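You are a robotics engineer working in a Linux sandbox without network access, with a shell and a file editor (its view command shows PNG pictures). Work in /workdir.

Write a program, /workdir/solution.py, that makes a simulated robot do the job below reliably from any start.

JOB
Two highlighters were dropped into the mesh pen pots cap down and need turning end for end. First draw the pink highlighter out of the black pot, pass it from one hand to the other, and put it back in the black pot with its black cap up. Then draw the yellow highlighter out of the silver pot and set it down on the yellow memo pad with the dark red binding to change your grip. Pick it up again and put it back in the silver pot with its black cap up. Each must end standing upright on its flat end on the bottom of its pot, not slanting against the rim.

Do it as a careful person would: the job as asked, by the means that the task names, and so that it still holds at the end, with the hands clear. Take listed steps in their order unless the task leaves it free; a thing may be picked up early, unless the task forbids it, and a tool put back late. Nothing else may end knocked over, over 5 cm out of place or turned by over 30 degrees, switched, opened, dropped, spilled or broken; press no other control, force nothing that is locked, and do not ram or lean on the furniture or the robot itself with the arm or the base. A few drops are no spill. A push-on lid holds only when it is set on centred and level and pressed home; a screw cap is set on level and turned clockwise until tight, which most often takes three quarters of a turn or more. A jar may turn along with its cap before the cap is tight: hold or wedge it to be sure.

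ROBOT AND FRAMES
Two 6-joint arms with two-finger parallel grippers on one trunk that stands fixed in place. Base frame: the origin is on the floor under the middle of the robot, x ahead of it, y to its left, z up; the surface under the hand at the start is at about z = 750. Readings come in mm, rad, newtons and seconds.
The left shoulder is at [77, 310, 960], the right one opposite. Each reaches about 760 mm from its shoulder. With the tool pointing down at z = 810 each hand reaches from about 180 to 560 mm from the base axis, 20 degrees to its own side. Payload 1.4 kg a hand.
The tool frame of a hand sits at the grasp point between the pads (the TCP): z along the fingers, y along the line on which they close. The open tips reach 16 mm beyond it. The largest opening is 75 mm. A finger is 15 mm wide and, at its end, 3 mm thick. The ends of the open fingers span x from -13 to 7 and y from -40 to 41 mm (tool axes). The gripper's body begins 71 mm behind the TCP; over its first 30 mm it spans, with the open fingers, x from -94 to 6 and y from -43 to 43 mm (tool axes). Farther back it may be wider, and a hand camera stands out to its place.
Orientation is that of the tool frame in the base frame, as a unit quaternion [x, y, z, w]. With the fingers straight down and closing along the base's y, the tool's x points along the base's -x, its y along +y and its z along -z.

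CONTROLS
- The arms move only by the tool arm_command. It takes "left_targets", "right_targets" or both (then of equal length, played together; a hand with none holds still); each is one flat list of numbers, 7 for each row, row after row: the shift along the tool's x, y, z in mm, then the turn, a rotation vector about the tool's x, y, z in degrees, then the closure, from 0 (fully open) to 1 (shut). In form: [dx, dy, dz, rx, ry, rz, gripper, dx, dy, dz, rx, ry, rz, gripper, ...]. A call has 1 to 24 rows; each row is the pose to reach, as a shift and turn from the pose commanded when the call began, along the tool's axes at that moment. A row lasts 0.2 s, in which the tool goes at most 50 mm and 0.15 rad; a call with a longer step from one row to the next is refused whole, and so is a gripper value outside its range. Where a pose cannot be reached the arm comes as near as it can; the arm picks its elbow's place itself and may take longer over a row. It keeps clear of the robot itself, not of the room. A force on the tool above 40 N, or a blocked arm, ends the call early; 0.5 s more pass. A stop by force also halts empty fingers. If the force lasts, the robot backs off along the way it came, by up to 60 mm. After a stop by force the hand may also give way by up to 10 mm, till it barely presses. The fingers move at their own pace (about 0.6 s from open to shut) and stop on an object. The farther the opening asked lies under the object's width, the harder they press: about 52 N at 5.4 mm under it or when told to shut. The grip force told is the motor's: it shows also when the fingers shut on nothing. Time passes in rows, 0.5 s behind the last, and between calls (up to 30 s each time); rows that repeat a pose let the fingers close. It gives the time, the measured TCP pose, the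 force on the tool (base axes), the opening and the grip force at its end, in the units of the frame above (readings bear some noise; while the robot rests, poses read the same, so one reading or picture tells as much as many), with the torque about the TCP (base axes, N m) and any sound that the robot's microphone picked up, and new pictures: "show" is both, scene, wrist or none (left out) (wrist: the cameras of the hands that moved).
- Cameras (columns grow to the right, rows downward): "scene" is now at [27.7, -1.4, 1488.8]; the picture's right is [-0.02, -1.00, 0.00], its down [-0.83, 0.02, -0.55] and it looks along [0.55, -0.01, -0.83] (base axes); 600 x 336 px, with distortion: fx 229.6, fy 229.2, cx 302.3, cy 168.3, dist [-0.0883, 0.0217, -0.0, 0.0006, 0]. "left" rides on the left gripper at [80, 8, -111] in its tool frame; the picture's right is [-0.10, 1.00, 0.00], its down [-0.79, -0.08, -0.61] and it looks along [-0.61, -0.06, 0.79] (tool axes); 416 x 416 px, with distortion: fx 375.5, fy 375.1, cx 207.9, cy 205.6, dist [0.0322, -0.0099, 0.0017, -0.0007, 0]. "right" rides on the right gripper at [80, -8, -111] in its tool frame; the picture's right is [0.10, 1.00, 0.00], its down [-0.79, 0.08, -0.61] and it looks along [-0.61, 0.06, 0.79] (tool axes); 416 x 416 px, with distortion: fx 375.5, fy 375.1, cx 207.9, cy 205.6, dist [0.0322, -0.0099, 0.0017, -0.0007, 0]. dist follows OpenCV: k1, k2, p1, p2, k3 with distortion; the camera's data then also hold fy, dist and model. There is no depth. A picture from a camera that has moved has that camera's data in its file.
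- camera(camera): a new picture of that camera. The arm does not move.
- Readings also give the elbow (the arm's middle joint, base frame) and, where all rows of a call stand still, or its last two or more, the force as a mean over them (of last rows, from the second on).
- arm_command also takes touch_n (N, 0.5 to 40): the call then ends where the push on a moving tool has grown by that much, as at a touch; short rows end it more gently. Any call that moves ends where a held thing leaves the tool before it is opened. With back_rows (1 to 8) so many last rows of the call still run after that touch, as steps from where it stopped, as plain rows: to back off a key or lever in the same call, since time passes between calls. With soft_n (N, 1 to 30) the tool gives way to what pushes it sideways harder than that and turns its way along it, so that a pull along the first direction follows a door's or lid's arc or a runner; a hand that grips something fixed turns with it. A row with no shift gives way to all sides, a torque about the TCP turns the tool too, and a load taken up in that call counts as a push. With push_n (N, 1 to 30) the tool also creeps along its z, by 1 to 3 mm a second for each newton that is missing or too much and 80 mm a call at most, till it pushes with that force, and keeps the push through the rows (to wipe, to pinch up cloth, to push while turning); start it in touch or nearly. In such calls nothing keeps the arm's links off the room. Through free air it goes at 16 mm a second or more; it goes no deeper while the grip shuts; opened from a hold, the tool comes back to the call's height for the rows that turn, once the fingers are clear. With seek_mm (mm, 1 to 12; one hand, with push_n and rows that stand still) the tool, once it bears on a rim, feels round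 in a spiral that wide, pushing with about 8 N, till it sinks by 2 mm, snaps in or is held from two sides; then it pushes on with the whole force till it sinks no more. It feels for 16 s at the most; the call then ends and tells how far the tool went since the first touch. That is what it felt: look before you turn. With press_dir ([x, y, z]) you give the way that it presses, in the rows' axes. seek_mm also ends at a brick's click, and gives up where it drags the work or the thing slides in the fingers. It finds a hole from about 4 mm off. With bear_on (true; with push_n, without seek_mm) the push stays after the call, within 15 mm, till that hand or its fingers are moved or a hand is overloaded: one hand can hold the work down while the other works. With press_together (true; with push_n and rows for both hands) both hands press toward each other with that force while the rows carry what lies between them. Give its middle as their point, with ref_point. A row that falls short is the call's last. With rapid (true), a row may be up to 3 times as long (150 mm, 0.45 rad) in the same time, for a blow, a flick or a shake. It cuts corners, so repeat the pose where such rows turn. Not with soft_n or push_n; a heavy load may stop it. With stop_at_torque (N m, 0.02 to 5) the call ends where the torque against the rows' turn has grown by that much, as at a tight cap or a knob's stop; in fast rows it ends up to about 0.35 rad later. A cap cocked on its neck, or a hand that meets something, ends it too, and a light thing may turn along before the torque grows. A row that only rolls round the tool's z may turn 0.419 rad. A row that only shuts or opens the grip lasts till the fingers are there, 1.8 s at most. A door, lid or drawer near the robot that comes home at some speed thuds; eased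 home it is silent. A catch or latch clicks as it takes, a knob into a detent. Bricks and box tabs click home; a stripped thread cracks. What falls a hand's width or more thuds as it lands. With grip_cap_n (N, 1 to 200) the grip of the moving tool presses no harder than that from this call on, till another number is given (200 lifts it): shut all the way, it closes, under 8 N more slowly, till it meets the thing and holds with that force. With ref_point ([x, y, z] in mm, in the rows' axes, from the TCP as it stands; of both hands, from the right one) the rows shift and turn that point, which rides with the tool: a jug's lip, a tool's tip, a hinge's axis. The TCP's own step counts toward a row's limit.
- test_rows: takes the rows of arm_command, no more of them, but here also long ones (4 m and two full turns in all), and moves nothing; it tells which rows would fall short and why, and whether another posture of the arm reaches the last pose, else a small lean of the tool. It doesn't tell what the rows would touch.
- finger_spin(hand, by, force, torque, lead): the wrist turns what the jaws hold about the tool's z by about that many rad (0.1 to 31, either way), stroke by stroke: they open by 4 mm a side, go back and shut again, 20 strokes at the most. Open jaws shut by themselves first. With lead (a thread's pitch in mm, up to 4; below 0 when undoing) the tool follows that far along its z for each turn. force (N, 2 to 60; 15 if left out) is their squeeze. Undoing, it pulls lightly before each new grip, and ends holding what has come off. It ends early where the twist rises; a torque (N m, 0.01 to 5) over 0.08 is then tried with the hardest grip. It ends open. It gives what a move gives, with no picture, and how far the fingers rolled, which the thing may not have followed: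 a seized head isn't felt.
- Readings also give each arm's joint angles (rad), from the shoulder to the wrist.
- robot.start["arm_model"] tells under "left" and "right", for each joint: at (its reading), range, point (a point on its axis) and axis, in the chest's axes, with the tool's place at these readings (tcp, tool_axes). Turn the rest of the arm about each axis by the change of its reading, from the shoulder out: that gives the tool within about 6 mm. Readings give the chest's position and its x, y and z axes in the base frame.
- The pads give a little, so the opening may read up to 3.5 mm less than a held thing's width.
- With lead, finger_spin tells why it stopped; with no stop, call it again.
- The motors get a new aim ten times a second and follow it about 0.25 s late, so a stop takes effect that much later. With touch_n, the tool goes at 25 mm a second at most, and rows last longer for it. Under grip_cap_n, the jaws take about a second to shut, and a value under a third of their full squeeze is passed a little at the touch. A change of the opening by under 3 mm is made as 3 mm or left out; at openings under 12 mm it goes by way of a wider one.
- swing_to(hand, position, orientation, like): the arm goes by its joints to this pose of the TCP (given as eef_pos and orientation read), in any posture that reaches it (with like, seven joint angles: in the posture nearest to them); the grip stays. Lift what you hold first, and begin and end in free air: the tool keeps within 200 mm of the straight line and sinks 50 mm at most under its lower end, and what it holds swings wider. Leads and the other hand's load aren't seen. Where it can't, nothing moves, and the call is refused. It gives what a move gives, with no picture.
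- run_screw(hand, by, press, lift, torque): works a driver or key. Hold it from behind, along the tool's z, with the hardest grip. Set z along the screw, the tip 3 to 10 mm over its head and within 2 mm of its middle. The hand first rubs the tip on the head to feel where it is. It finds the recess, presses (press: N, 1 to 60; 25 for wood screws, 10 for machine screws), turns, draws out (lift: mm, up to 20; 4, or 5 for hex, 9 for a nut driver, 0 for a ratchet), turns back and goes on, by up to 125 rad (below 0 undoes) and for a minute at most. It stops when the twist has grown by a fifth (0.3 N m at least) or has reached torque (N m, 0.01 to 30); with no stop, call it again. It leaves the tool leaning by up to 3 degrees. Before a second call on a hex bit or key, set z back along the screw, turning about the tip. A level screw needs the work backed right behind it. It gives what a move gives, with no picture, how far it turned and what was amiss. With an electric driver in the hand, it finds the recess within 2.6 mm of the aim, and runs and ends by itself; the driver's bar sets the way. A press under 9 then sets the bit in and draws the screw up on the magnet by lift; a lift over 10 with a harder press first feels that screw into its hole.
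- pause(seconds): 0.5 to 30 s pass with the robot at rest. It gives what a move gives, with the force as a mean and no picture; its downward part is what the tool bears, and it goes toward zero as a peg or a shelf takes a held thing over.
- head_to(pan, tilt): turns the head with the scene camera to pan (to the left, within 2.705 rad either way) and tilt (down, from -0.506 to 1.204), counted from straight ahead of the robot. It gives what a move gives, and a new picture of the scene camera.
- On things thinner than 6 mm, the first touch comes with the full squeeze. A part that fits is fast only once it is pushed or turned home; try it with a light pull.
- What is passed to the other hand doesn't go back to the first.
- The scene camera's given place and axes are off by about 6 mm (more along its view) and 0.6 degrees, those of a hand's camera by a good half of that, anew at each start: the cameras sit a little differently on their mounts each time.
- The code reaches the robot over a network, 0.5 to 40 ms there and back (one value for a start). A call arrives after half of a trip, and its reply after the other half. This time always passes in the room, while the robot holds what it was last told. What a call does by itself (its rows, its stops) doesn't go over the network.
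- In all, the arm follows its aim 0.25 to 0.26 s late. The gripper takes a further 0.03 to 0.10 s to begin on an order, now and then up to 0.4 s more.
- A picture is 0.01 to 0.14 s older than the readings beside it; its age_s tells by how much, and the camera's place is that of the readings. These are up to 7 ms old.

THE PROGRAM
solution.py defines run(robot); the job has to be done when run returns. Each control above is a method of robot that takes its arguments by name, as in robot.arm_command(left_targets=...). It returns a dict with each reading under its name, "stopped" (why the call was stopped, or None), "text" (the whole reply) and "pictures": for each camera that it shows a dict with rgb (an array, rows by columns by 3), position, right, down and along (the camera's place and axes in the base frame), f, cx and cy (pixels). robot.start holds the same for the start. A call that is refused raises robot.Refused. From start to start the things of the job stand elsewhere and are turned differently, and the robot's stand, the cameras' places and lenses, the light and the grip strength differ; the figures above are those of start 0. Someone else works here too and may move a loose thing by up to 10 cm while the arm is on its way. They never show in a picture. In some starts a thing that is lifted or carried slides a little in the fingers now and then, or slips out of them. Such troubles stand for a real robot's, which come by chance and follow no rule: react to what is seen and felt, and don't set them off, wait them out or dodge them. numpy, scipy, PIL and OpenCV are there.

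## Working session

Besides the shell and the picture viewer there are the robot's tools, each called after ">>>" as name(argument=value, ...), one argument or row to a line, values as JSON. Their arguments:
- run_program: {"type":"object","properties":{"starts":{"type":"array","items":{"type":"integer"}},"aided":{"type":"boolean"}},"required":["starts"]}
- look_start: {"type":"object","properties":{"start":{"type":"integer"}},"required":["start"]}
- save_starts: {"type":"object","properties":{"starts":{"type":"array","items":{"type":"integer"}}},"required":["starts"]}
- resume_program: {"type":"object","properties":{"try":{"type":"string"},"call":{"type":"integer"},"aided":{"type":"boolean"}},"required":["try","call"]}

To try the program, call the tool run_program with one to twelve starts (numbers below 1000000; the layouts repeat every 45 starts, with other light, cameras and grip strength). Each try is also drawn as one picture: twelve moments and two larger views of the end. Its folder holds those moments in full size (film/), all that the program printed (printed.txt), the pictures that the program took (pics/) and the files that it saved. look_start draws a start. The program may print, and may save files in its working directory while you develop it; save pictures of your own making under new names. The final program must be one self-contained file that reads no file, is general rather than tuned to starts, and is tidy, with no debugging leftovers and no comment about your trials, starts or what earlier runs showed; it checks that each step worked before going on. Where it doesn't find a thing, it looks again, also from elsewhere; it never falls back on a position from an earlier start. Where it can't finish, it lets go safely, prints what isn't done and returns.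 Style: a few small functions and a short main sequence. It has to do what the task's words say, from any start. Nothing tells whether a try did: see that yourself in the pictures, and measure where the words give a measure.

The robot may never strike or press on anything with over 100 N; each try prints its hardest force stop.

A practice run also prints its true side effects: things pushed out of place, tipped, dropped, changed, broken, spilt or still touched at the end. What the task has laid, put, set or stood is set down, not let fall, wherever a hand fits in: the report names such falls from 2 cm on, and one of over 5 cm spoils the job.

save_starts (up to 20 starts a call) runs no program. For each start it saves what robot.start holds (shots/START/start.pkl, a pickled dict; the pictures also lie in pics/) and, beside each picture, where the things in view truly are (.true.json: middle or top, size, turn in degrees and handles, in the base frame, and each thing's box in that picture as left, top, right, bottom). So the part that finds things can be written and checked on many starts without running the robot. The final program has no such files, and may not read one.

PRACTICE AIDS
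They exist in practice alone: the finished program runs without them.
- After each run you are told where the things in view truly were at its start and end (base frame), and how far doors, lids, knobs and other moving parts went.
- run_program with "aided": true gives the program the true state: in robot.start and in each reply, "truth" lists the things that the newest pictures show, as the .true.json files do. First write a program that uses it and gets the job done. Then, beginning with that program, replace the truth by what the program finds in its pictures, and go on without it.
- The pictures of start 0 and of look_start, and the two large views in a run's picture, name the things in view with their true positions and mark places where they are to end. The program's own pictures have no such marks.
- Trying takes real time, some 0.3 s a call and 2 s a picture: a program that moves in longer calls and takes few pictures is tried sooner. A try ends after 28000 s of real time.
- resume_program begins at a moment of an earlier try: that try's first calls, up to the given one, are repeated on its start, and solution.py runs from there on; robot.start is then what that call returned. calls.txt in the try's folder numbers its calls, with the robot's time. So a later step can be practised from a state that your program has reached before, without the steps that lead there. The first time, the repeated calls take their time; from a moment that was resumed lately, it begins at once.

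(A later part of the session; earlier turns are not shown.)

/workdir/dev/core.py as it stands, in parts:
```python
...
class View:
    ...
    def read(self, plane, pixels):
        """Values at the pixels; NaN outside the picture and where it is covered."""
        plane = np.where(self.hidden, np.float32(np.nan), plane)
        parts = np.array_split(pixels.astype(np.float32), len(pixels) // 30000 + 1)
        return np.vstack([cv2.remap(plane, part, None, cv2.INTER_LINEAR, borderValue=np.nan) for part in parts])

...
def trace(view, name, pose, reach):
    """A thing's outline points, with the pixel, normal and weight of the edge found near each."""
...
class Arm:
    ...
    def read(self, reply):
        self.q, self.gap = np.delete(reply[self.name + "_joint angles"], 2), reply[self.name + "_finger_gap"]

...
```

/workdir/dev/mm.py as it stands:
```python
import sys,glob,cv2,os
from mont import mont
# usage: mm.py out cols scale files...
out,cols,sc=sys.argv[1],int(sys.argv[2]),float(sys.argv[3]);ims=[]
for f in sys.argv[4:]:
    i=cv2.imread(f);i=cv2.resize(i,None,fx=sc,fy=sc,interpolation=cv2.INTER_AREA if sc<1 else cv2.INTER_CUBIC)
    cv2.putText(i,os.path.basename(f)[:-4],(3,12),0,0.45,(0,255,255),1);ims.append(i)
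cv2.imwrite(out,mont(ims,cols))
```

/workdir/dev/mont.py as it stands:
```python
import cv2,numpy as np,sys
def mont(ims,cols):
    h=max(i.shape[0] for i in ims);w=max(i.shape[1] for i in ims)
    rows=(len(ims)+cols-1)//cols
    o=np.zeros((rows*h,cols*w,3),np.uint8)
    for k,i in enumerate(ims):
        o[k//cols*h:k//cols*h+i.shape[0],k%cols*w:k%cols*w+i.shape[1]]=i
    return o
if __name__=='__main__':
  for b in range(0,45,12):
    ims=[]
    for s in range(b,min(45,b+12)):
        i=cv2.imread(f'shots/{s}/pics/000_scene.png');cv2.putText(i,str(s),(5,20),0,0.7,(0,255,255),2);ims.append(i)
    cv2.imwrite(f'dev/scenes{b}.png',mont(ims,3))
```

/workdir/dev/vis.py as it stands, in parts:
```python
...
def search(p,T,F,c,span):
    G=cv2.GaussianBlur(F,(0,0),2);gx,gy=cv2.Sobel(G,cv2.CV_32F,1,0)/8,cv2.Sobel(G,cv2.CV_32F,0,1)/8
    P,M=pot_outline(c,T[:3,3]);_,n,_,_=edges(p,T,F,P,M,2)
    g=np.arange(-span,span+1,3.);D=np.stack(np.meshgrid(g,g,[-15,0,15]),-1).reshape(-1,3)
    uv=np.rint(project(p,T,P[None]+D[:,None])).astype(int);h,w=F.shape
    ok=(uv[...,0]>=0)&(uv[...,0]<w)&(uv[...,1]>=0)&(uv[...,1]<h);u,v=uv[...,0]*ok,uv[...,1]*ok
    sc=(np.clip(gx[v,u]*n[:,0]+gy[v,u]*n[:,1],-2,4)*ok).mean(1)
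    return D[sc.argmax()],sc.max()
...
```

```bash
cd /workdir && grep -v glide runs/016_start8/trace.txt | cut -c1-210 | head -150
```

```text
[8 9s]  fit 0 pad share 1.00 moved [-1.8  2.9 -0.3 -2.6  0.8 -1.8] [447.9 171.8 749.7]
[11 14s]  fit 1 pad share 1.00 moved [ 0.7  0.6  0.2  1.   0.4 -0.8] [465.6 164.3 750.2]
[14 17s]  fit 2 silver pot share 0.56 moved [-0.4 -1.4  2.1 -0.9 -0.4  0. ] [559.6 -11.4 752.1]
[26 17s] PRINT Setback: the left arm finds no clear way
[26 17s] RECOVER
[32 28s]  fit 3 pad share 1.00 moved [-4.7  2.   3.5 -0.1 -0.2  1.1] [472.  159.7 753.5]
[35 31s]  fit 4 black pot share 0.64 moved [ 1.  -1.  -0.3  0.4 -0.2 -0. ] [621.  269.  749.7]
[38 34s]  fit 5 pad share 1.00 moved [ 0.1  3.8 -1.8 -0.8  0.4  1.7] [468.8 169.9 748.2]
[38 34s]  fit 6 fingers share 0.95 moved [ 2.   2.6 -0.2  0.1 -0.1 -0.2] [ 2.   2.6 -0.2]
[43 42s]  fit 7 pad share 1.00 moved [11.8 -7.8 16.1 -4.1  3.8 -2.6] [452.2 168.2 766.1]
[46 47s]  fit 8 pad share 1.00 moved [12.2 -0.6  2.3  1.   0.1 -0.9] [464.4 162.8 752.3]
[49 51s]  fit 9 silver pot share 0.64 moved [-0.8 -4.   4.6  0.4 -0.6  0.1] [549.2  -9.  754.6]
[52 55s]  fit 10 pad share 1.00 moved [ 11.8 -10.5   5.3   0.    0.2  -0.3] [459.5 158.2 755.3]
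[55 58s]  fit 11 black pot share 0.73 moved [-1.6 -1.6  0.2 -0.4  0.8  1. ] [613.4 253.4 750.2]
[58 62s]  fit 12 pad share 1.00 moved [ 1.9 -1.   0.2 -0.6  0.3  0. ] [459.  153.1 750.2]
[58 62s]  fit 13 fingers share 0.95 moved [-4.   1.9 -1.9  0.2 -0.1 -0.2] [-4.   1.9 -1.9]
[58 62s] CAL left [ 1.   0.4  0.8 -2.4 -0.1  2.5 -0.2] [-2.1 -2.5 -1. ] [ 0.2 -1.   0.2 -0.3  0. ] right [ 0.1  0.6  0.4  1.5  3.3 -5.1 -0.1] [ 2.1  2.5 -1.9] [-0.  -0.7 -0.4 -0.4 -0.2] {'pad': [457.6, 154.7, 7
[58 62s] LOCATE pink
[63 68s]  fit 14 black pot share 0.66 moved [ 1.9 -1.5  0.2  0.3 -0.2  0.4] [611.9 253.5 750.2]
[66 71s]  fit 15 black pot share 0.72 moved [-4.  -1.2  1.2  0.3  0.2 -2.2] [611.  253.8 751.2]
[66 71s]  fit 16 pink share 0.70 moved [-0.6 -1.3  0.5 -0.1 -0.  -0. ] mid[614.4 246.1 811.7] ax[-15.2  48.3 -86.3] tilt 149.6
[66 71s] PICK pink
[66 71s]  plan grip the pink pen 4.8 [1, 32, 26]
[68 74s] CLOSE_ON right alpha 75.0 skew 0.0 end [-8.7  0.   1.4] flat mid[614.4 246.1 812.5] ax[-15.2  48.3 -86.3] tilt 149.6
[71 80s]  fit 18 pink share 0.36 moved [ 1.3  0.4  4.1  0.   0.1 -0. ] mid[612.5 249.9 813.6] ax[-15.2  48.3 -86.2] tilt 149.5
[71 80s]  fit 19 pink share 0.30 moved [0.3 7.2 0.1 0.  0.  0. ] mid[609.2 248.5 812.5] ax[-15.2  48.3 -86.2] tilt 149.6
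[75 85s]  fit 20 pink share 0.30 moved [-0.6  0.6  1.6 -0.   0.1  0. ] mid[613.6 247.1 813.3] ax[-15.3  48.4 -86.2] tilt 149.5
[75 85s]  fit 21 pink share 0.34 moved [ 2.  11.3  1.1  0.   0.1  0. ] mid[614.5 247.4 813.7] ax[-15.3  48.4 -86.1] tilt 149.5
[78 88s]  fit 22 pink share 0.20 moved [ 1.7  0.4  1.9 -0.   0.1 -0. ] mid[613.7 248.9 812.2] ax[-15.3  48.5 -86.1] tilt 149.4
[78 88s]  fit 23 pink share 0.12 moved [ 0.6 -9.4  0.3 -0.   0.  -0. ] mid[656.4 281.  813.4] ax[-15.3  48.5 -86.1] tilt 149.4
[86 102s]  grip right 0.0 gap 15.8
[88 105s] HAND_OVER right pink
[88 105s]  plan pass the pen 6.7 [0]
[90 108s] CLOSE_ON left alpha 75.0 skew 0.0 end [-11.6   0.    0.6] cap mid[474.1  93.9 907.2] ax[-25.9  81.8 -51.5] tilt 121.0
[94 113s]  fit 24 pink share 0.37 moved [ 0.2 -0.3 -5.3  0.   0.3 -0. ] mid[473.5  89.6 904.2] ax[-26.6  81.3 -51.8] tilt 121.2
[94 113s]  fit 26 pink share 0.37 moved [ 0.2 -0.3 -5.3  0.   0.3 -0. ] mid[473.5  89.6 904.2] ax[-26.6  81.3 -51.8] tilt 121.2
[94 113s]  held right alpha 75.3 skew -0.0 end [-13.7  -0.3  -0.1] flat
[97 117s]  fit 28 pink share 0.39 moved [-0.2 -0.5  0.2  0.1 -0.2 -0. ] mid[473.8  89.5 904.1] ax[-26.2  81.3 -52. ] tilt 121.3
[97 117s]  fit 30 pink share 0.39 moved [-0.2 -0.5 -2.8  0.1 -0.2 -0. ] mid[473.8  89.5 904. ] ax[-26.2  81.3 -52. ] tilt 121.3
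[97 117s]  held right alpha 75.1 skew -0.1 end [-13.6  -0.8   0.1] flat
[101 121s]  fit 32 pink share 0.43 moved [-1.2 -0.4  1.4  0.1 -0.2 -0. ] mid[474.6  90.5 902.6] ax[-26.   81.3 -52.2] tilt 121.5
[101 121s]  fit 34 pink share 0.43 moved [-1.2 -0.4 -4.6  0.1 -0.1 -0. ] mid[474.6  90.5 902.5] ax[-26.   81.3 -52.2] tilt 121.4
[101 121s]  held right alpha 74.9 skew -0.2 end [-12.5  -1.1   1.7] flat
[104 125s]  grip left 0.0 gap 13.9
[105 126s]  grip right 50.0 gap 50.5
[108 131s] STAND left pink
[115 143s]  fit 36 black pot share 0.84 moved [-1.   0.2  0.2 -0.2 -0.  -2.4] [639.  260.2 750.2]
[115 143s] PRINT Setback: the black pot has been moved
[115 143s] RECOVER
[115 143s] STAND left pink
[120 150s]  plan get a view 12.4 [2943]
[123 153s]  fit 37 black pot share 0.86 moved [-2.7 -5.2  0.9  0.1  0.1 -2.3] [642.3 259.8 750.9]
[125 155s]  fit 38 pink share 0.58 moved [-0.7 -0.9  0.5 -0.4  0.4  0. ] mid[636.4 259.2 933.4] ax[  0.    0.8 100. ] tilt 0.5
[125 155s]  fit 40 pink share 0.58 moved [-0.7 -0.9  0.5 -0.4  0.4  0. ] mid[636.4 259.2 933.4] ax[  0.    0.8 100. ] tilt 0.5
[125 155s]  held left alpha 75.4 skew -0.4 end [-12.1   0.    0.8] cap
[130 161s]  fit 42 pink share 0.47 moved [ 1.1  0.9  0.1  0.6 -0.6  0. ] mid[642.4 260.3 825.7] ax[ -0.1  -0.7 100. ] tilt 0.4
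[130 161s]  fit 44 pink share 0.47 moved [ 0.8  0.9  6.1  0.6 -0.5  0. ] mid[642.2 260.2 825.7] ax[ -0.   -0.7 100. ] tilt 0.4
[130 161s]  held left alpha 74.9 skew 0.2 end [-12.2  -0.5   0.5] cap
[133 165s]  grip left 55.0 gap 55.0
[134 167s] LOCATE pink
[139 174s]  fit 46 black pot share 0.66 moved [ 2.3  0.6 -1.3  0.1  0.1  0.2] [642.3 255.6 748.7]
[142 178s]  fit 47 black pot share 0.68 moved [-1.9  1.8 -0.  -0.1 -0.1  0.2] [643.1 256.8 750. ]
[142 178s]  fit 48 pink share 0.59 moved [ 0.  -0.  -0.3 -0.  -0.  -0. ] mid[640.9 257.5 818. ] ax[ -1.1   0.4 100. ] tilt 0.7
[142 178s] LOCATE yellow
[149 189s]  fit 50 yellow share 0.49 moved [0.1 0.1 0.1 0.  0.  0.1] mid[553.7 -12.6 812.1] ax[-26.  -44.3 -85.8] tilt 149.1
[149 189s] PICK yellow
[149 189s]  plan grip the yellow pen 8.2 [0, 38, 3]
[149 189s] CLOSE_ON left alpha 90.0 skew 0.0 end [-9.  0. 11.] flat mid[553.7 -12.6 812.2] ax[-26.  -44.3 -85.8] tilt 149.1
[152 195s]  fit 52 yellow share 0.22 moved [-0.2 -0.9  1.5  0.   0.   0. ] mid[553.2 -11.9 810.3] ax[-26.  -44.4 -85.8] tilt 149.1
[152 195s]  fit 53 yellow share 0.31 moved [-21.  -10.3 -13.    0.1  -0.1   0. ] mid[655.2  55.6 812.5] ax[-25.8 -44.3 -85.9] tilt 149.2
[152 195s] PRINT Setback: the yellow pen is not where it was
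[152 195s] RECOVER
[153 196s]  grip left 40.0 gap 40.0
[154 197s] LOCATE yellow
[157 200s]  fit 54 silver pot share 0.59 moved [-0.2 -1.7  1.4 -0.3  0.3 -0.2] [549.8 -16.7 751.4]
[160 204s]  fit 55 silver pot share 0.44 moved [-0.6 -1.2  1.4 -0.   0.2 -0.1] [549.4 -16.2 751.4]
[160 204s]  fit 56 yellow share 0.58 moved [ 0.   1.8  0.6  0.3 -0.2 -1.2] mid[553.4 -10.3 811.5] ax[-25.4 -44.4 -85.9] tilt 149.2
[160 204s] PICK yellow
[160 204s]  plan grip the yellow pen 8.2 [0, 38, 3]
[160 204s] CLOSE_ON left alpha 90.0 skew 0.0 end [-9.  0. 11.] flat mid[553.4 -10.3 812.3] ax[-25.4 -44.4 -85.9] tilt 149.2
[163 210s]  fit 58 yellow share 0.24 moved [-1.1 -1.3  3.9  0.   0.   0. ] mid[554.  -11.9 808.4] ax[-25.4 -44.4 -85.9] tilt 149.2
[163 210s]  fit 59 yellow share 0.19 moved [5.9 0.5 3.5 0.  0.  0. ] mid[625.5  32.  812.3] ax[-25.4 -44.5 -85.9] tilt 149.2
[166 214s]  fit 60 yellow share 0.19 moved [-1.4 -2.3  4.3  0.   0.   0. ] mid[553.4 -11.  809.2] ax[-25.4 -44.5 -85.9] tilt 149.2
[166 214s]  match yellow 0.37 
[166 214s]  fit 61 yellow share 0.21 moved [ 4.1  0.9  2.2  0.  -0.1  0. ] mid[567.   -3.4 808.5] ax[-25.3 -44.4 -86. ] tilt 149.3
[172 221s]  fit 62 yellow share 0.10 moved [-1.   0.6  0.6 -0.  -0.  -0. ] mid[554.1 -11.9 808.7] ax[-25.4 -44.5 -85.9] tilt 149.2
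[172 221s]  match yellow 0.30 
[172 221s]  fit 63 yellow share 0.12 moved [-1.7  0.7 -1.1 -0.  -0.   0. ] mid[557.8  -8.9 809.2] ax[-25.4 -44.5 -85.9] tilt 149.2
[178 227s]  grip left 0.0 gap 13.5
[179 230s] LAY left yellow
[182 233s]  fit 64 yellow share 0.37 moved [ 0.8 -0.1 -0.5  0.2  0.2  0. ] mid[459.2 157.3 835.9] ax[-49.7 -86.8  -0.4] tilt 90.2
[182 233s]  fit 65 yellow share 0.36 moved [-7.6 -0.7 -0.6 -0.3  2.3  0. ] mid[468.  172.7 844.6] ax[-46.1 -78.6  41.2] tilt 65.7
[182 233s]  held left alpha 90.2 skew -0.2 end [-9.5 -0.1 10.2] flat
[186 238s]  fit 66 yellow share 0.38 moved [-0.6 -0.  -0.6 -0.  -0.9  0. ] mid[460.  156.2 772.3] ax[-50.2 -86.5  -2. ] tilt 91.2
[186 238s]  fit 67 yellow share 0.34 moved [-9.7 -0.5 -3.  -0.5  4.4  0. ] mid[468.6 171.3 782. ] ax[-46.6 -78.5  40.8] tilt 65.9
[186 238s]  held left alpha 89.3 skew -0.2 end [-10.1  -0.2  10.8] flat
[190 243s]  grip left 21 gap 20.6
[191 244s]  grip left 40.0 gap 39.4
[192 246s] LOCATE pad
[195 249s]  match pad 0.42 
[195 249s]  fit 68 pad share 0.23 moved [ -8.2  -5.3  10.1 -13.9  -8.3   8.8] [435.3 164.5 760.1]
[198 252s]  match pad 0.45 NONE
[199 253s]  match pad 0.49 NONE
[200 255s]  match pad 0.47 NONE
[203 259s]  match pad 0.00 NONE
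[208 266s]  match pad 0.33 NONE
[211 268s]  match pad 0.43 NONE
[216 274s]  match pad 0.00 NONE
[221 280s]  match pad 0.43 NONE
[224 283s]  match pad 0.50 NONE
[224 283s] PRINT Setback: no sign of: pad
[224 283s] RECOVER
[224 283s] LOCATE pad
[227 287s]  match pad 0.40 
[227 287s]  fit 78 pad share 0.30 moved [  6.8 -17.5  11.9  -4.   -4.    2.3] [436.6 181.3 761.9]
[230 291s]  match pad 0.45 NONE
[231 292s]  match pad 0.49 NONE
[232 294s]  match pad 0.47 NONE
[235 297s]  match pad 0.00 NONE
[243 308s]  match pad 0.39 
[243 308s]  fit 83 pad share 0.30 moved [ 7.3 -3.   1.1 -0.5 -0.  -0.2] [457.  197.7 751.1]
[249 314s]  fit 84 pad share 0.85 moved [ 6.2  8.7 -1.6 -0.   0.3 -0.6] [458.7 153.8 748.4]
[249 314s] LOCATE yellow
[255 320s]  fit 85 yellow share 0.91 moved [-1.2  0.1  0.   0.   0.9 -0. ] mid[456.5 153.2 765.3] ax[-50.5 -86.3   1.6] tilt 89.1
[255 320s] PICK yellow
[255 320s]  plan grip the yellow pen 2.8 [0, 35, 18]
[255 320s] CLOSE_ON left alpha 75.0 skew 0.0 end [-11.6   0.    7.6] cap mid[456.5 153.2 765.5] ax[-50.5 -86.3   0. ] tilt 90.0
[267 320s] PRINT Setback: the left arm finds no clear way
[267 320s] RECOVER
[267 320s] LOCATE yellow
[273 330s]  fit 87 yellow share 0.93 moved [-1.2 -0.1  0.  -0.2  1.   0. ] mid[456.8 153.  765.4] ax[-50.4 -86.4   1.7] tilt 89.0
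[273 330s] PICK yellow
[273 330s]  plan grip the yellow pen 3.9 [0, 31, 18]
[273 330s] CLOSE_ON left alpha 60.0 skew 0.0 end [-10.3   0.    4.5] cap mid[456.8 153.  765.5] ax[-50.4 -86.4   0. ] tilt 90.0
[286 330s] PRINT Setback: the left arm finds no clear way
[286 330s] RECOVER
[286 330s] LOCATE yellow
[292 340s]  fit 89 yellow share 0.93 moved [-0.3  0.1  0.   0.1  0.   0.8] mid[458.7 154.1 765.2] ax[-50.1 -86.6   0.1] tilt 90.0
[292 340s] PICK yellow
[292 340s]  plan grip the yellow pen 6.7 [1, 7, 0]
[294 344s] CLOSE_ON right alpha -60.0 skew 0.0 end [12.3  0.   4.5] cap mid[458.7 154.1 765.5] ax[-50.1 -86.6   0. ] tilt 90.0
[297 348s]  fit 91 yellow share 0.68 moved [-5.2 -0.2  3.7 -0.  -0.   0. ] mid[458.2 154.1 765.2] ax[-50.1 -86.5  -0.1] tilt 90.0
[297 348s]  fit 92 yellow share 0.75 moved [ 0.  -1.9 13.2 -0.  -0.   0. ] mid[457.7 153.7 765.5] ax[-50.1 -86.5  -0.1] tilt 90.0
[300 351s]  fit 93 yellow share 0.61 moved [-5.5 -0.3  3.  -0.   0.   0. ] mid[458.  154.1 765. ] ax[-50.2 -86.5  -0. ] tilt 90.0
[300 351s]  fit 94 yellow share 0.62 moved [-0.3 -1.  17.7 -0.   0.1  0. ] mid[458.1 154.3 765. ] ax[-50.2 -86.5   0.1] tilt 90.0
[303 355s]  fit 95 yellow share 0.50 moved [-6.5  0.5  2.5  0.1  0.2  0. ] mid[457.6 154.1 764.3] ax[-50.1 -86.6   0.3] tilt 89.8
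[303 355s]  match yellow 0.39 
[303 355s]  fit 96 yellow share 0.50 moved [-0.8  0.8 23.7  0.1  0.3  0. ] mid[457.5 153.9 764.5] ax[-50.1 -86.6   0.5] tilt 89.7
[307 359s]  grip right 0.0 gap 13.7
[308 361s] STAND right yellow
```

View /workdir/runs/016_start8/film.png

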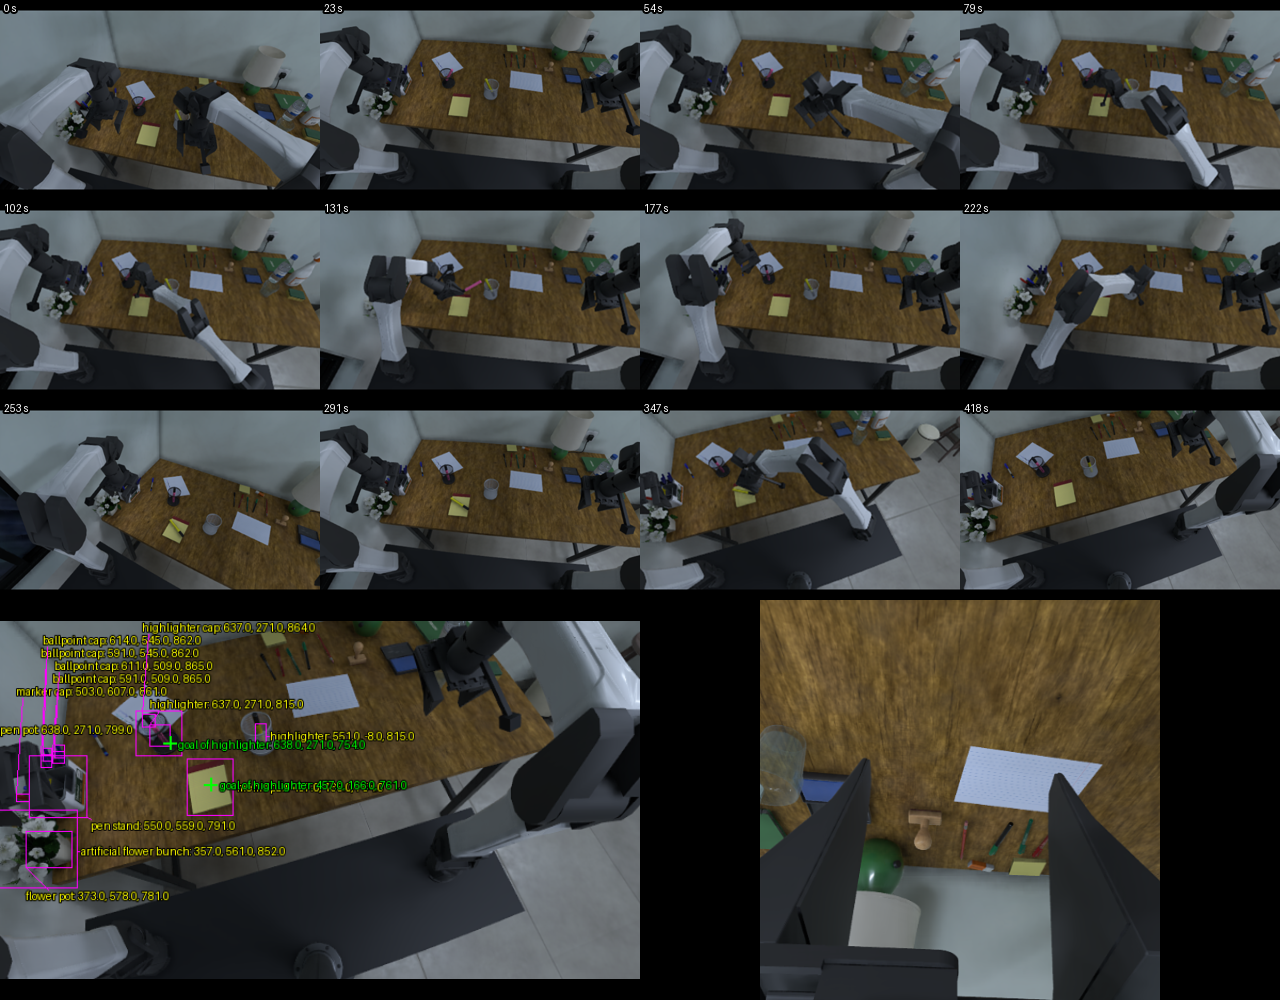

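```bash
cd /workdir && sed -n '/PICK pink/,/HAND_OVER/p' runs/016_start8/trace.txt | cut -c1-200; cat dev/t10.py; python3 dev/t10.py 016_start8 right 68 90
```

```text
[66 71s] PICK pink
[66 71s]  plan grip the pink pen 4.8 [1, 32, 26]
[68 74s] CLOSE_ON right alpha 75.0 skew 0.0 end [-8.7  0.   1.4] flat mid[614.4 246.1 812.5] ax[-15.2  48.3 -86.3] tilt 149.6
[71 80s]  fit 18 pink share 0.36 moved [ 1.3  0.4  4.1  0.   0.1 -0. ] mid[612.5 249.9 813.6] ax[-15.2  48.3 -86.2] tilt 149.5
[71 80s]  fit 19 pink share 0.30 moved [0.3 7.2 0.1 0.  0.  0. ] mid[609.2 248.5 812.5] ax[-15.2  48.3 -86.2] tilt 149.6
[74 84s]  glide right miss [-0.7  1.2  1.6 -0.5 -1.  -0.1] tol 3 at [593.1 204.7 866. ]
[75 85s]  fit 20 pink share 0.30 moved [-0.6  0.6  1.6 -0.   0.1  0. ] mid[613.6 247.1 813.3] ax[-15.3  48.4 -86.2] tilt 149.5
[75 85s]  fit 21 pink share 0.34 moved [ 2.  11.3  1.1  0.   0.1  0. ] mid[614.5 247.4 813.7] ax[-15.3  48.4 -86.1] tilt 149.5
[77 88s]  glide right miss [-0.4 -0.1  0.9  0.1 -0.2  0.1] tol 1.5 at [618.9 218.3 861.5]
[78 88s]  fit 22 pink share 0.20 moved [ 1.7  0.4  1.9 -0.   0.1 -0. ] mid[613.7 248.9 812.2] ax[-15.3  48.5 -86.1] tilt 149.4
[78 88s]  fit 23 pink share 0.12 moved [ 0.6 -9.4  0.3 -0.   0.  -0. ] mid[656.4 281.  813.4] ax[-15.3  48.5 -86.1] tilt 149.4
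[85 96s]  glide right miss [-3.8  1.  -0.  -0.1  0.  -0.1] tol 1.3 at [619.1 220.  860.3]
[86 102s]  grip right 0.0 gap 15.8
[88 105s]  glide right miss [ 6.3 -3.6 -0.6  0.5  0.9 -0.3] tol 10 at [625.5 199.4 972.5]
[88 105s] HAND_OVER right pink
import pickle,sys
from core import *
np.set_printoptions(precision=1,suppress=True,linewidth=200)
run,h,side,lo,hi=sys.argv[1],sys.argv[2],1 if sys.argv[2]=='left' else -1,int(sys.argv[3]),int(sys.argv[4])
LOG,_=pickle.load(open(f'../runs/{run}/log.pkl','rb'));st=pickle.load(open(f'../shots/{int(run.split("start")[1])%45}/start.pkl','rb'))
T=links(side,np.delete(st[h+'_joint angles'],2))[-1]
for j,(n,k,r) in enumerate(LOG[:hi]):
    if h+'_targets' not in k: continue
    row=np.reshape(k[h+'_targets'],(-1,7));T=T@rigid(row[-1,:3],row[-1,3:6]*DEG);q=np.delete(r[h+'_joint angles'],2)
    if j>=lo: print(j,len(row),'aim-q',(joints_for(side,T)-q)/DEG,'q',(q/DEG)[1:3],'tcp',r[h+'_eef_pos'],r[h+'_force'],r[h+'_finger_gap'])
    if 'out of reach' in r['text']: T=links(side,q)[-1];print('short')Traceback (most recent call last):
  File "/workdir/dev/t10.py", line 5, in <module>
    LOG,_=pickle.load(open(f'../runs/{run}/log.pkl','rb'));st=pickle.load(open(f'../shots/{int(run.split("start")[1])%45}/start.pkl','rb'))
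                      ~~~~^^^^^^^^^^^^^^^^^^^^^^^^^^^^^^^
FileNotFoundError: [Errno 2] No such file or directory: '../runs/016_start8/log.pkl'
```

```bash
cd /workdir && python3 - <<'EOF'
import pickle,sys,glob
sys.path.insert(0,'dev')
import core
for d in sorted(glob.glob('runs/016_start*')):
    LOG,_=pickle.load(open(d+'/log.pkl','rb'))
    n=0
    for i,(name,k,r) in enumerate(LOG):
        if name=='test_rows' and 'fall short' in r['text']:
            n+=1
            if n<3 or i in(256,257,275): print(d,i+1,r['text'][:600]);print()
    print(d,n,sum(n=='test_rows' for n,_,_ in LOG))
EOF
```

```text
runs/016_start10 0 46
runs/016_start12 9 left hand would fall short: row 18 (row 18: joint 6 at its end (1 is at the shoulder); short by 5.0 mm and 2.094 rad; another posture of the arm reaches the last pose)

runs/016_start12 10 left hand would fall short: row 18 (row 18: joint 6 at its end (1 is at the shoulder); short by 7.0 mm and 2.094 rad; another posture of the arm reaches the last pose)

runs/016_start12 13 60
runs/016_start13 0 46
runs/016_start14 36 right hand would fall short: row 15, 16, 17, 18 (row 15: joint 6 at its end (1 is at the shoulder); short by 6.0 mm and 2.653 rad; another posture of the arm reaches the last pose)

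runs/016_start14 37 right hand would fall short: row 14, 15, 16, 17, 18 (row 14: joint 6 at its end (1 is at the shoulder); short by 4.0 mm and 2.827 rad; another posture of the arm reaches the last pose)

runs/016_start14 13 74
runs/016_start15 12 left hand would fall short: row 14, 15, 16, 17, 18 (row 14: joint 6 at its end (1 is at the shoulder); short by 8.0 mm and 2.758 rad; another posture of the arm reaches the last pose)

runs/016_start15 13 left hand would fall short: row 15, 16, 17, 18 (row 15: joint 4 at its end (1 is at the shoulder); short by 32.0 mm and 5.376 rad; another posture of the arm reaches the last pose)

runs/016_start15 12 76
runs/016_start2 0 46
runs/016_start3 30 right hand would fall short: row 18 (row 18: joint 4 at its end (1 is at the shoulder); short by 9.0 mm and 5.201 rad; another posture of the arm reaches the last pose)

runs/016_start3 31 right hand would fall short: row 17, 18 (row 17: joint 6 at its end (1 is at the shoulder); short by 7.0 mm and 2.443 rad; another posture of the arm reaches the last pose)

runs/016_start3 11 60
runs/016_start8 15 left hand would fall short: row 17, 18 (row 17: joint 6 at its end (1 is at the shoulder); short by 2.0 mm and 2.147 rad; another posture of the arm reaches the last pose)

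runs/016_start8 16 left hand would fall short: row 17, 18 (row 17: joint 6 at its end (1 is at the shoulder); short by 1.0 mm and 2.129 rad; another posture of the arm reaches the last pose)

runs/016_start8 257 left hand would fall short: row 16, 17, 18 (row 16: joint 4 at its end (1 is at the shoulder); short by 19.0 mm and 5.149 rad; another posture of the arm reaches the last pose)

runs/016_start8 258 left hand would fall short: row 16, 17, 18 (row 16: joint 4 at its end (1 is at the shoulder); short by 11.0 mm and 5.131 rad; another posture of the arm reaches the last pose)

runs/016_start8 276 left hand would fall short: row 15, 16, 17, 18 (row 15: joint 4 at its end (1 is at the shoulder); short by 10.0 mm and 5.288 rad; another posture of the arm reaches the last pose)

runs/016_start8 37 112
```

```bash
cd /workdir/dev && python3 t10.py 016_start8 right 68 90; python3 - <<'EOF'
import pickle,sys,glob,re
import core
for d in sorted(glob.glob('../runs/016_start*')):
    LOG,_=pickle.load(open(d+'/log.pkl','rb'))
    for i,(name,k,r) in enumerate(LOG):
        if name=='test_rows' and 'fall short' in r['text']:
            m=re.search(r'and ([\d.]+) rad',r['text'])
            if not m or float(m.group(1))<1.5: print(d,i+1,r['text'][:300])
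EOF
python3 mm.py /tmp/m.jpg 3 0.6 ../runs/016_start8/ov/0{18,20,22,52,53,58,60,62,68}.jpg
```

```text
Traceback (most recent call last):
  File "/workdir/dev/t10.py", line 9, in <module>
    row=np.reshape(k[h+'_targets'],(-1,7));T=T@rigid(row[-1,:3],row[-1,3:6]*DEG);q=np.delete(r[h+'_joint angles'],2)
                                                                                             ~^^^^^^^^^^^^^^^^^^^
KeyError: 'right_joint angles'
```

View /tmp/m.jpg

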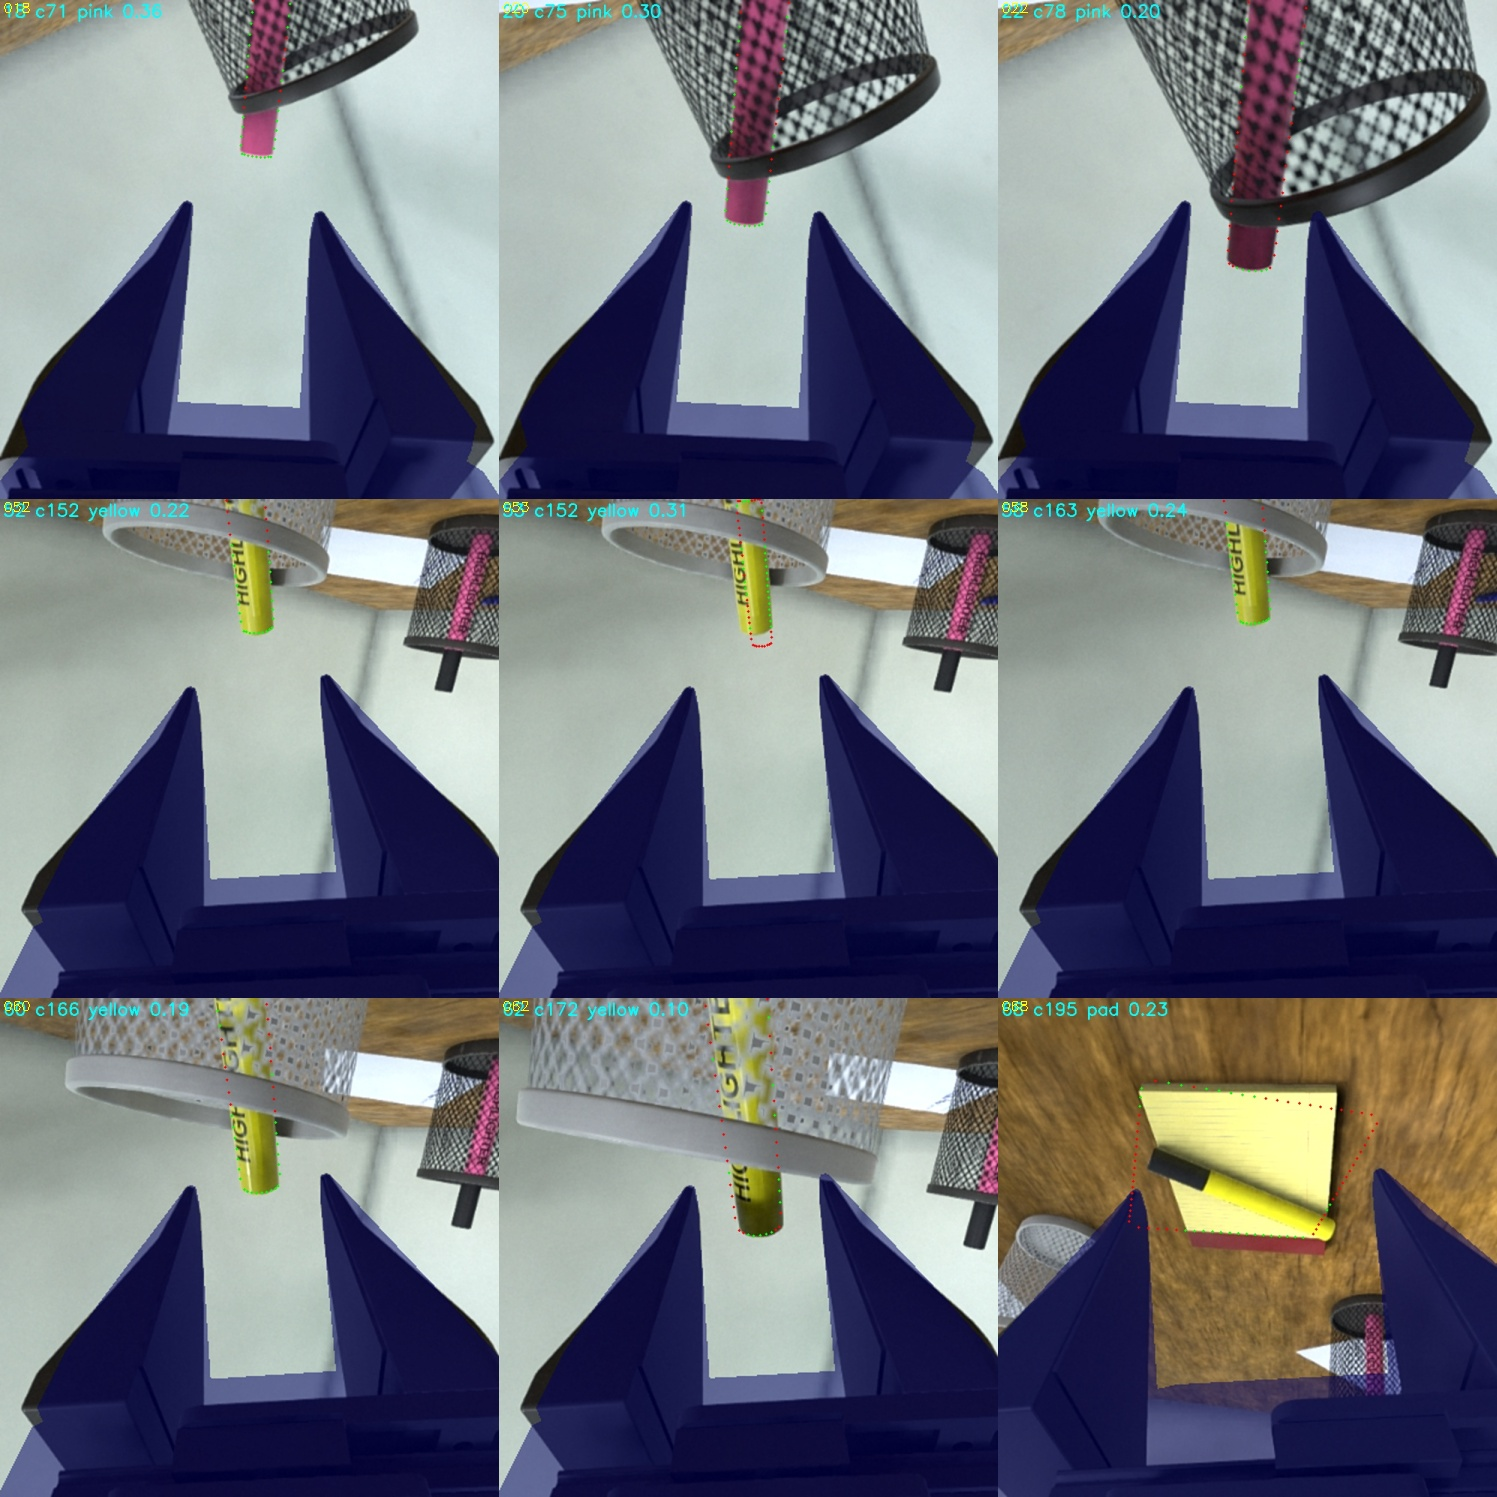

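```bash
cd /workdir/dev && sed -i "s/if h+'_targets' not in k: continue/if h+'_targets' not in k or n=='test_rows': continue/" t10.py && python3 t10.py 016_start8 right 68 90; ls ../runs/016_start8/film; grep -n "" ../runs/016_start8/calls.txt | sed -n 76,90p | cut -c1-200
```

```text
69 20 aim-q [ 0.1  1.2 -0.8 -0.1  0.5  0.2] q [58.9 80.6] tcp [548.6, 184.1, 887.2] [1.6, 1.4, 0.6] 40.0
70 1 aim-q [ 0.1  1.2 -0.8 -0.1  0.5  0.2] q [58.9 80.6] tcp [548.5, 184.1, 886.9] [0.6, 1.3, 2.4] 40.0
71 6 aim-q [-0.3  1.1 -0.7  0.1 -0.4 -0.2] q [69.9 58.5] tcp [584.1, 214.6, 885.1] [-5.6, -5.6, 1.4] 40.0
72 3 aim-q [-0.2  1.  -0.6  0.7 -0.1  0.1] q [70.  58.4] tcp [584.7, 213.7, 883.8] [-4.0, -2.8, 1.7] 40.0
73 3 aim-q [-0.   1.  -0.6  0.1  0.3 -0. ] q [70.  58.3] tcp [583.8, 212.8, 878.7] [-5.5, -5.0, 2.0] 40.0
74 1 aim-q [-0.   1.  -0.6  0.1  0.3 -0. ] q [70.  58.3] tcp [583.9, 212.8, 878.8] [-5.2, -4.9, 1.7] 40.0
75 5 aim-q [-0.1  1.2 -1.5  0.3 -0.4 -0.4] q [80.8 37.4] tcp [610.2, 226.5, 877.3] [-10.5, -8.5, 2.5] 40.0
76 3 aim-q [-0.1  1.3 -1.7  0.5 -0.2 -0.2] q [81.2 37. ] tcp [610.3, 227.2, 876.3] [-8.0, -6.9, 1.9] 40.0
77 1 aim-q [-0.1  1.3 -1.7  0.5 -0.2 -0.2] q [81.2 37. ] tcp [610.4, 227.2, 876.3] [-7.6, -7.6, 1.7] 40.0
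78 2 aim-q [ 0.1  1.4 -1.6  0.8  0.4 -0. ] q [82.  35.3] tcp [610.8, 229.4, 877.6] [-7.6, -7.7, 2.1] 40.0
79 3 aim-q [ 0.1  0.9 -0.8  0.5  0.2 -0.2] q [82.5 34.5] tcp [611.8, 228.4, 874.6] [2.3, 2.1, 1.4] 40.0
80 3 aim-q [ 0.   0.9 -0.9  0.4 -0.2 -0.3] q [82.5 34.6] tcp [610.1, 229.9, 873.2] [-3.6, -4.5, 1.1] 40.0
81 3 aim-q [-0.1  0.9 -0.8 -0.  -0.4 -0.3] q [82.5 34.5] tcp [612.0, 228.0, 873.5] [-7.0, -5.0, 0.7] 40.0
82 3 aim-q [ 0.   0.6 -1.4  0.5 -0.3 -0.1] q [82.8 35.1] tcp [609.0, 229.6, 867.5] [4.3, 3.2, -1.2] 40.0
83 3 aim-q [-0.1  0.3 -0.5  0.1  0.   0.1] q [82.4 33.9] tcp [612.5, 229.4, 879.8] [-5.3, -4.7, 1.2] 40.0
84 3 aim-q [-0.   0.2 -0.4  0.5  0.  -0. ] q [82.9 34.7] tcp [610.3, 229.5, 870.6] [3.0, 3.0, -1.2] 40.0
85 2 aim-q [-0.   0.3 -0.5  1.1  0.   0.2] q [82.8 34.8] tcp [610.9, 229.8, 873.3] [0.1, 1.2, 0.3] 15.8
86 8 aim-q [-0.1 -2.  -0.7 -1.4 -0.2  0.2] q [70.1 38.7] tcp [617.7, 205.6, 954.2] [2.8, 2.5, -3.9] 15.1
87 3 aim-q [ 0.  -1.  -0.2 -0.6 -0.2  0.3] q [68.  38.2] tcp [619.4, 207.8, 994.0] [6.5, 6.9, -0.7] 13.5
89 11 aim-q [-0.3 -0.9  0.2 -0.1 -0.   0.1] q [ 23.8 115.3] tcp [480.5, 57.7, 945.9] [3.5, 3.3, -2.3] 13.5
00_0s.png
01_23s.png
02_54s.png
03_79s.png
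04_102s.png
05_131s.png
06_177s.png
07_222s.png
08_253s.png
09_291s.png
10_347s.png
11_418s.png
76:76 86.5 s arm_command
77:77 87.6 s arm_command
78:78 88.3 s arm_command
79:79 89.5 s arm_command
80:80 90.6 s arm_command
81:81 91.7 s arm_command
82:82 92.8 s arm_command
83:83 93.9 s arm_command
84:84 95.1 s arm_command
85:85 96.2 s arm_command
86:86 101.5 s arm_command
87:87 103.6 s arm_command
88:88 104.7 s arm_command
89:89 105.2 s test_rows
90:90 107.9 s arm_command
```

```bash
cd /workdir/dev && ls ../runs/016_start8; cat > t11.py <<'EOF'
import re,glob,sys,numpy as np
rows=[]
for d in sorted(sum([glob.glob(f'../runs/{r}_start*') for r in sys.argv[1:]],[])):
    L=open(d+'/trace.txt').read().split('\n');cur=None;last=0
    for l in L:
        m=re.match(r'\[(\d+) (\d+)s\]',l)
        if not m: continue
        n=int(m.group(1))
        if 'CLOSE_ON' in l: cur=dict(d=d[8:],what=l.split('CLOSE_ON')[1][:22],tilt=l.split('tilt')[1],g=[])
        elif 'glide' in l and cur is not None:
            v=[float(x) for x in re.findall(r'-?\d+\.?\d*',l.split('miss')[1])]
            cur['g'].append((n-last,v[:3]));cur['reach']=np.hypot(v[7]-60,v[8]-(300 if 'left' in l else -300))
        elif ' grip ' in l and cur is not None:
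            cur['gap']=l.split('gap')[1];rows.append(cur);cur=None
        last=n
for r in sorted(rows,key=lambda r:r.get('reach',0)):
    if float(r['tilt'])>140 and float(r['tilt'])<155: print(r['d'],r['what'],int(r.get('reach',0)),r['g'],r['gap'])
EOF
python3 t11.py 016 013 011
python3 - <<'EOF'
import json,glob,numpy as np
out=[]
for s in range(45):
    f=glob.glob(f'../shots/{s}/pics/*scene*.true.json') or glob.glob(f'../shots/{s}/*scene*.true.json')
    t=json.load(open(f[0]))
    if s==0: print(str(t)[:600])
EOF
```

```text
calls.txt
film
film.png
log.pkl
ov
pics
printed.txt
solution.py
trace.txt
{'time_s': 0.0, 'things': [{'name': 'highlighter', 'centre': [467.0, 94.0, 816.0], 'size': [15.0, 15.0, 122.0], 'yaw': 163.0, 'tilt': 150, 'foot_top_z': [759.0, 872.0], 'box': [266, 161, 280, 174]}, {'name': 'pen pot', 'top': [469.0, 103.0, 754.0], 'size': [55.0, 55.0], 'yaw': 163.0}, {'name': 'highlighter', 'centre': [450.0, -138.0, 815.0], 'size': [15.0, 15.0, 122.0], 'yaw': -169.0, 'tilt': 149, 'foot_top_z': [758.0, 872.0], 'box': [331, 163, 349, 179]}, {'name': 'memo pad', 'centre': [452.0, -19.0, 754.0], 'size': [105.0, 148.0, 8.0], 'yaw': -94.0, 'tilt': 0, 'foot_top_z': [750.0, 758.0], 'Traceback (most recent call last):
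  File "/workdir/dev/t11.py", line 14, in <module>
    cur['gap']=l.split('gap')[1];rows.append(cur);cur=None
               ~~~~~~~~~~~~~~^^^
IndexError: list index out of range
```

```bash
cd /workdir/dev && cat pm.py
```

```text
"planner test on a kinematic mock"
import sys,pickle,json,time,core
from core import *
np.set_printoptions(precision=1,suppress=True,linewidth=200)
def layout(s):
    T=[t for c in('scene','left','right') for t in json.load(open(f'/workdir/shots/{s}/pics/000_{c}.true.json'))['things']]
    pots=sorted({tuple((t.get('centre') or t['top'])[:2]) for t in T if t['name'].startswith('pen pot')},key=lambda c:-c[1])
    pad=[t for t in T if t['name']=='memo pad'][0];rng=np.random.default_rng(s)
    if len(pots)<2: pots=pots+[(470,-90)] if pots[0][1]>20 else [(520,170)]+pots
    out={'pad':rigid([*pad['centre'][:2],750],pad['yaw']*DEG*Z)}
    for (n,p),c in zip(POT_OF.items(),pots):
        c=np.r_[c,750.];out[p]=rigid(c);a=[t for t in T if t['name']=='highlighter' and norm(t['centre'][:2]-c[:2])<30]
        d=unit((a[0]['centre']-c)*[1,1,0]) if a else circle(360)[rng.integers(360)]
        foot=c-26.5*d+7.6*Z;P=frame(foot,c+28.5*d+98*Z-foot)@FLIP;out[n]=frame(P[:3,3],P[:3,2],Z)
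    return out
class Mock:
    class Refused(Exception): pass
    def __init__(s,n):
        s.start=pickle.load(open(f'/workdir/shots/{n}/start.pkl','rb'));s.r=dict(s.start);s.t=0;s.n=0
    def test_rows(s,**k): return {'text':''}
    def arm_command(s,show=None,**k):
        for h,side in(('left',1),('right',-1)):
            if h+'_targets' in k:
                a=np.reshape(k[h+'_targets'],(-1,7));assert len(a)<=24
                P=rigid(a[:,:3],a[:,3:6]*DEG);d=between(np.r_[np.eye(4)[None],P[:-1]],P)
                assert norm(d[:,:3]).max()<50 and norm(d[:,3:]).max()<.15,d
                arm=s.desk.arms[side<0];q=joints_for(side,links(side,arm.aim)[-1]@P[-1])-arm.lead
                s.r[h+'_joint angles']=np.insert(q,2,0);s.r[h+'_finger_gap']=max(14,75*(1-a[-1,6]))
        s.t+=.2*len(a)+.5;s.n+=1;s.r['stopped']=None;s.r['text']='';return s.r
core.snapshot=lambda arm,t:type('V',(),{'pose':arm.eye(arm.q)})
core.scores=lambda v,n,P:np.ones(len(P))
core.sight=lambda *a:True
core.watch_resting=lambda v,n,p,q:p
core.best_match=lambda v,n,P,l:P[len(P)//2]
core.fit=lambda v,n,p,*a:(p,1)
core.watch_held=lambda h,n,l:h.pose()@h.held
def _loc(d,n):
    if n not in d.things: d.things[n]=rigid(d.things[POT_OF[n]][:3,3]-d.homes[POT_OF[n]][:3,3])@layout(s)[n]
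core.locate=_loc
info=[]
def wrap(name):
    f=getattr(core,name)
    def g(*a):
        r=f(*a);c=np.asarray(a[0])[r]
        if a[1]!="take the pen" and (a[1]!="get a view" and np.size(a[0])>6 or c>9): info.append(f'{a[1].split()[0]} {c:.1f}'+(f' {"LR"[r[0]]}{[-75,-60,-45,-20,0,20,40,60,75,90,105][r[1]//4]}{"dt"[r[1]//2%2]}' if len(r)==3 else ''))
        return r
    setattr(core,name,g)
wrap('cheapest')
if __name__=='__main__':
  for s in (map(int,sys.argv[1:]) if sys.argv[1:] else range(45)):
    m=Mock(s);d=m.desk=Desk(m);d.things=layout(s);d.floor=TABLE;t=time.process_time();info.clear()
    far=norm(d.things['black pot'][:2,3]-[60,-300])
    def say(*a):
        info.append('!'+' '.join(map(str,a)))
        if sum(x[0]=='!' for x in info)>2: raise KeyboardInterrupt
    core.print=say
    for n in POT_OF:
        try: info.append(str(core.persist(d,30,core.advance,n)))
        except KeyboardInterrupt: info[:]=[x.lstrip('!') for x in info];d.arms[0].held=d.arms[1].held=None
    print(s,int(far),' | '.join(dict.fromkeys(info)),f't={m.t:.0f} n={m.n} cpu={time.process_time()-t:.0f}',flush=True)
```

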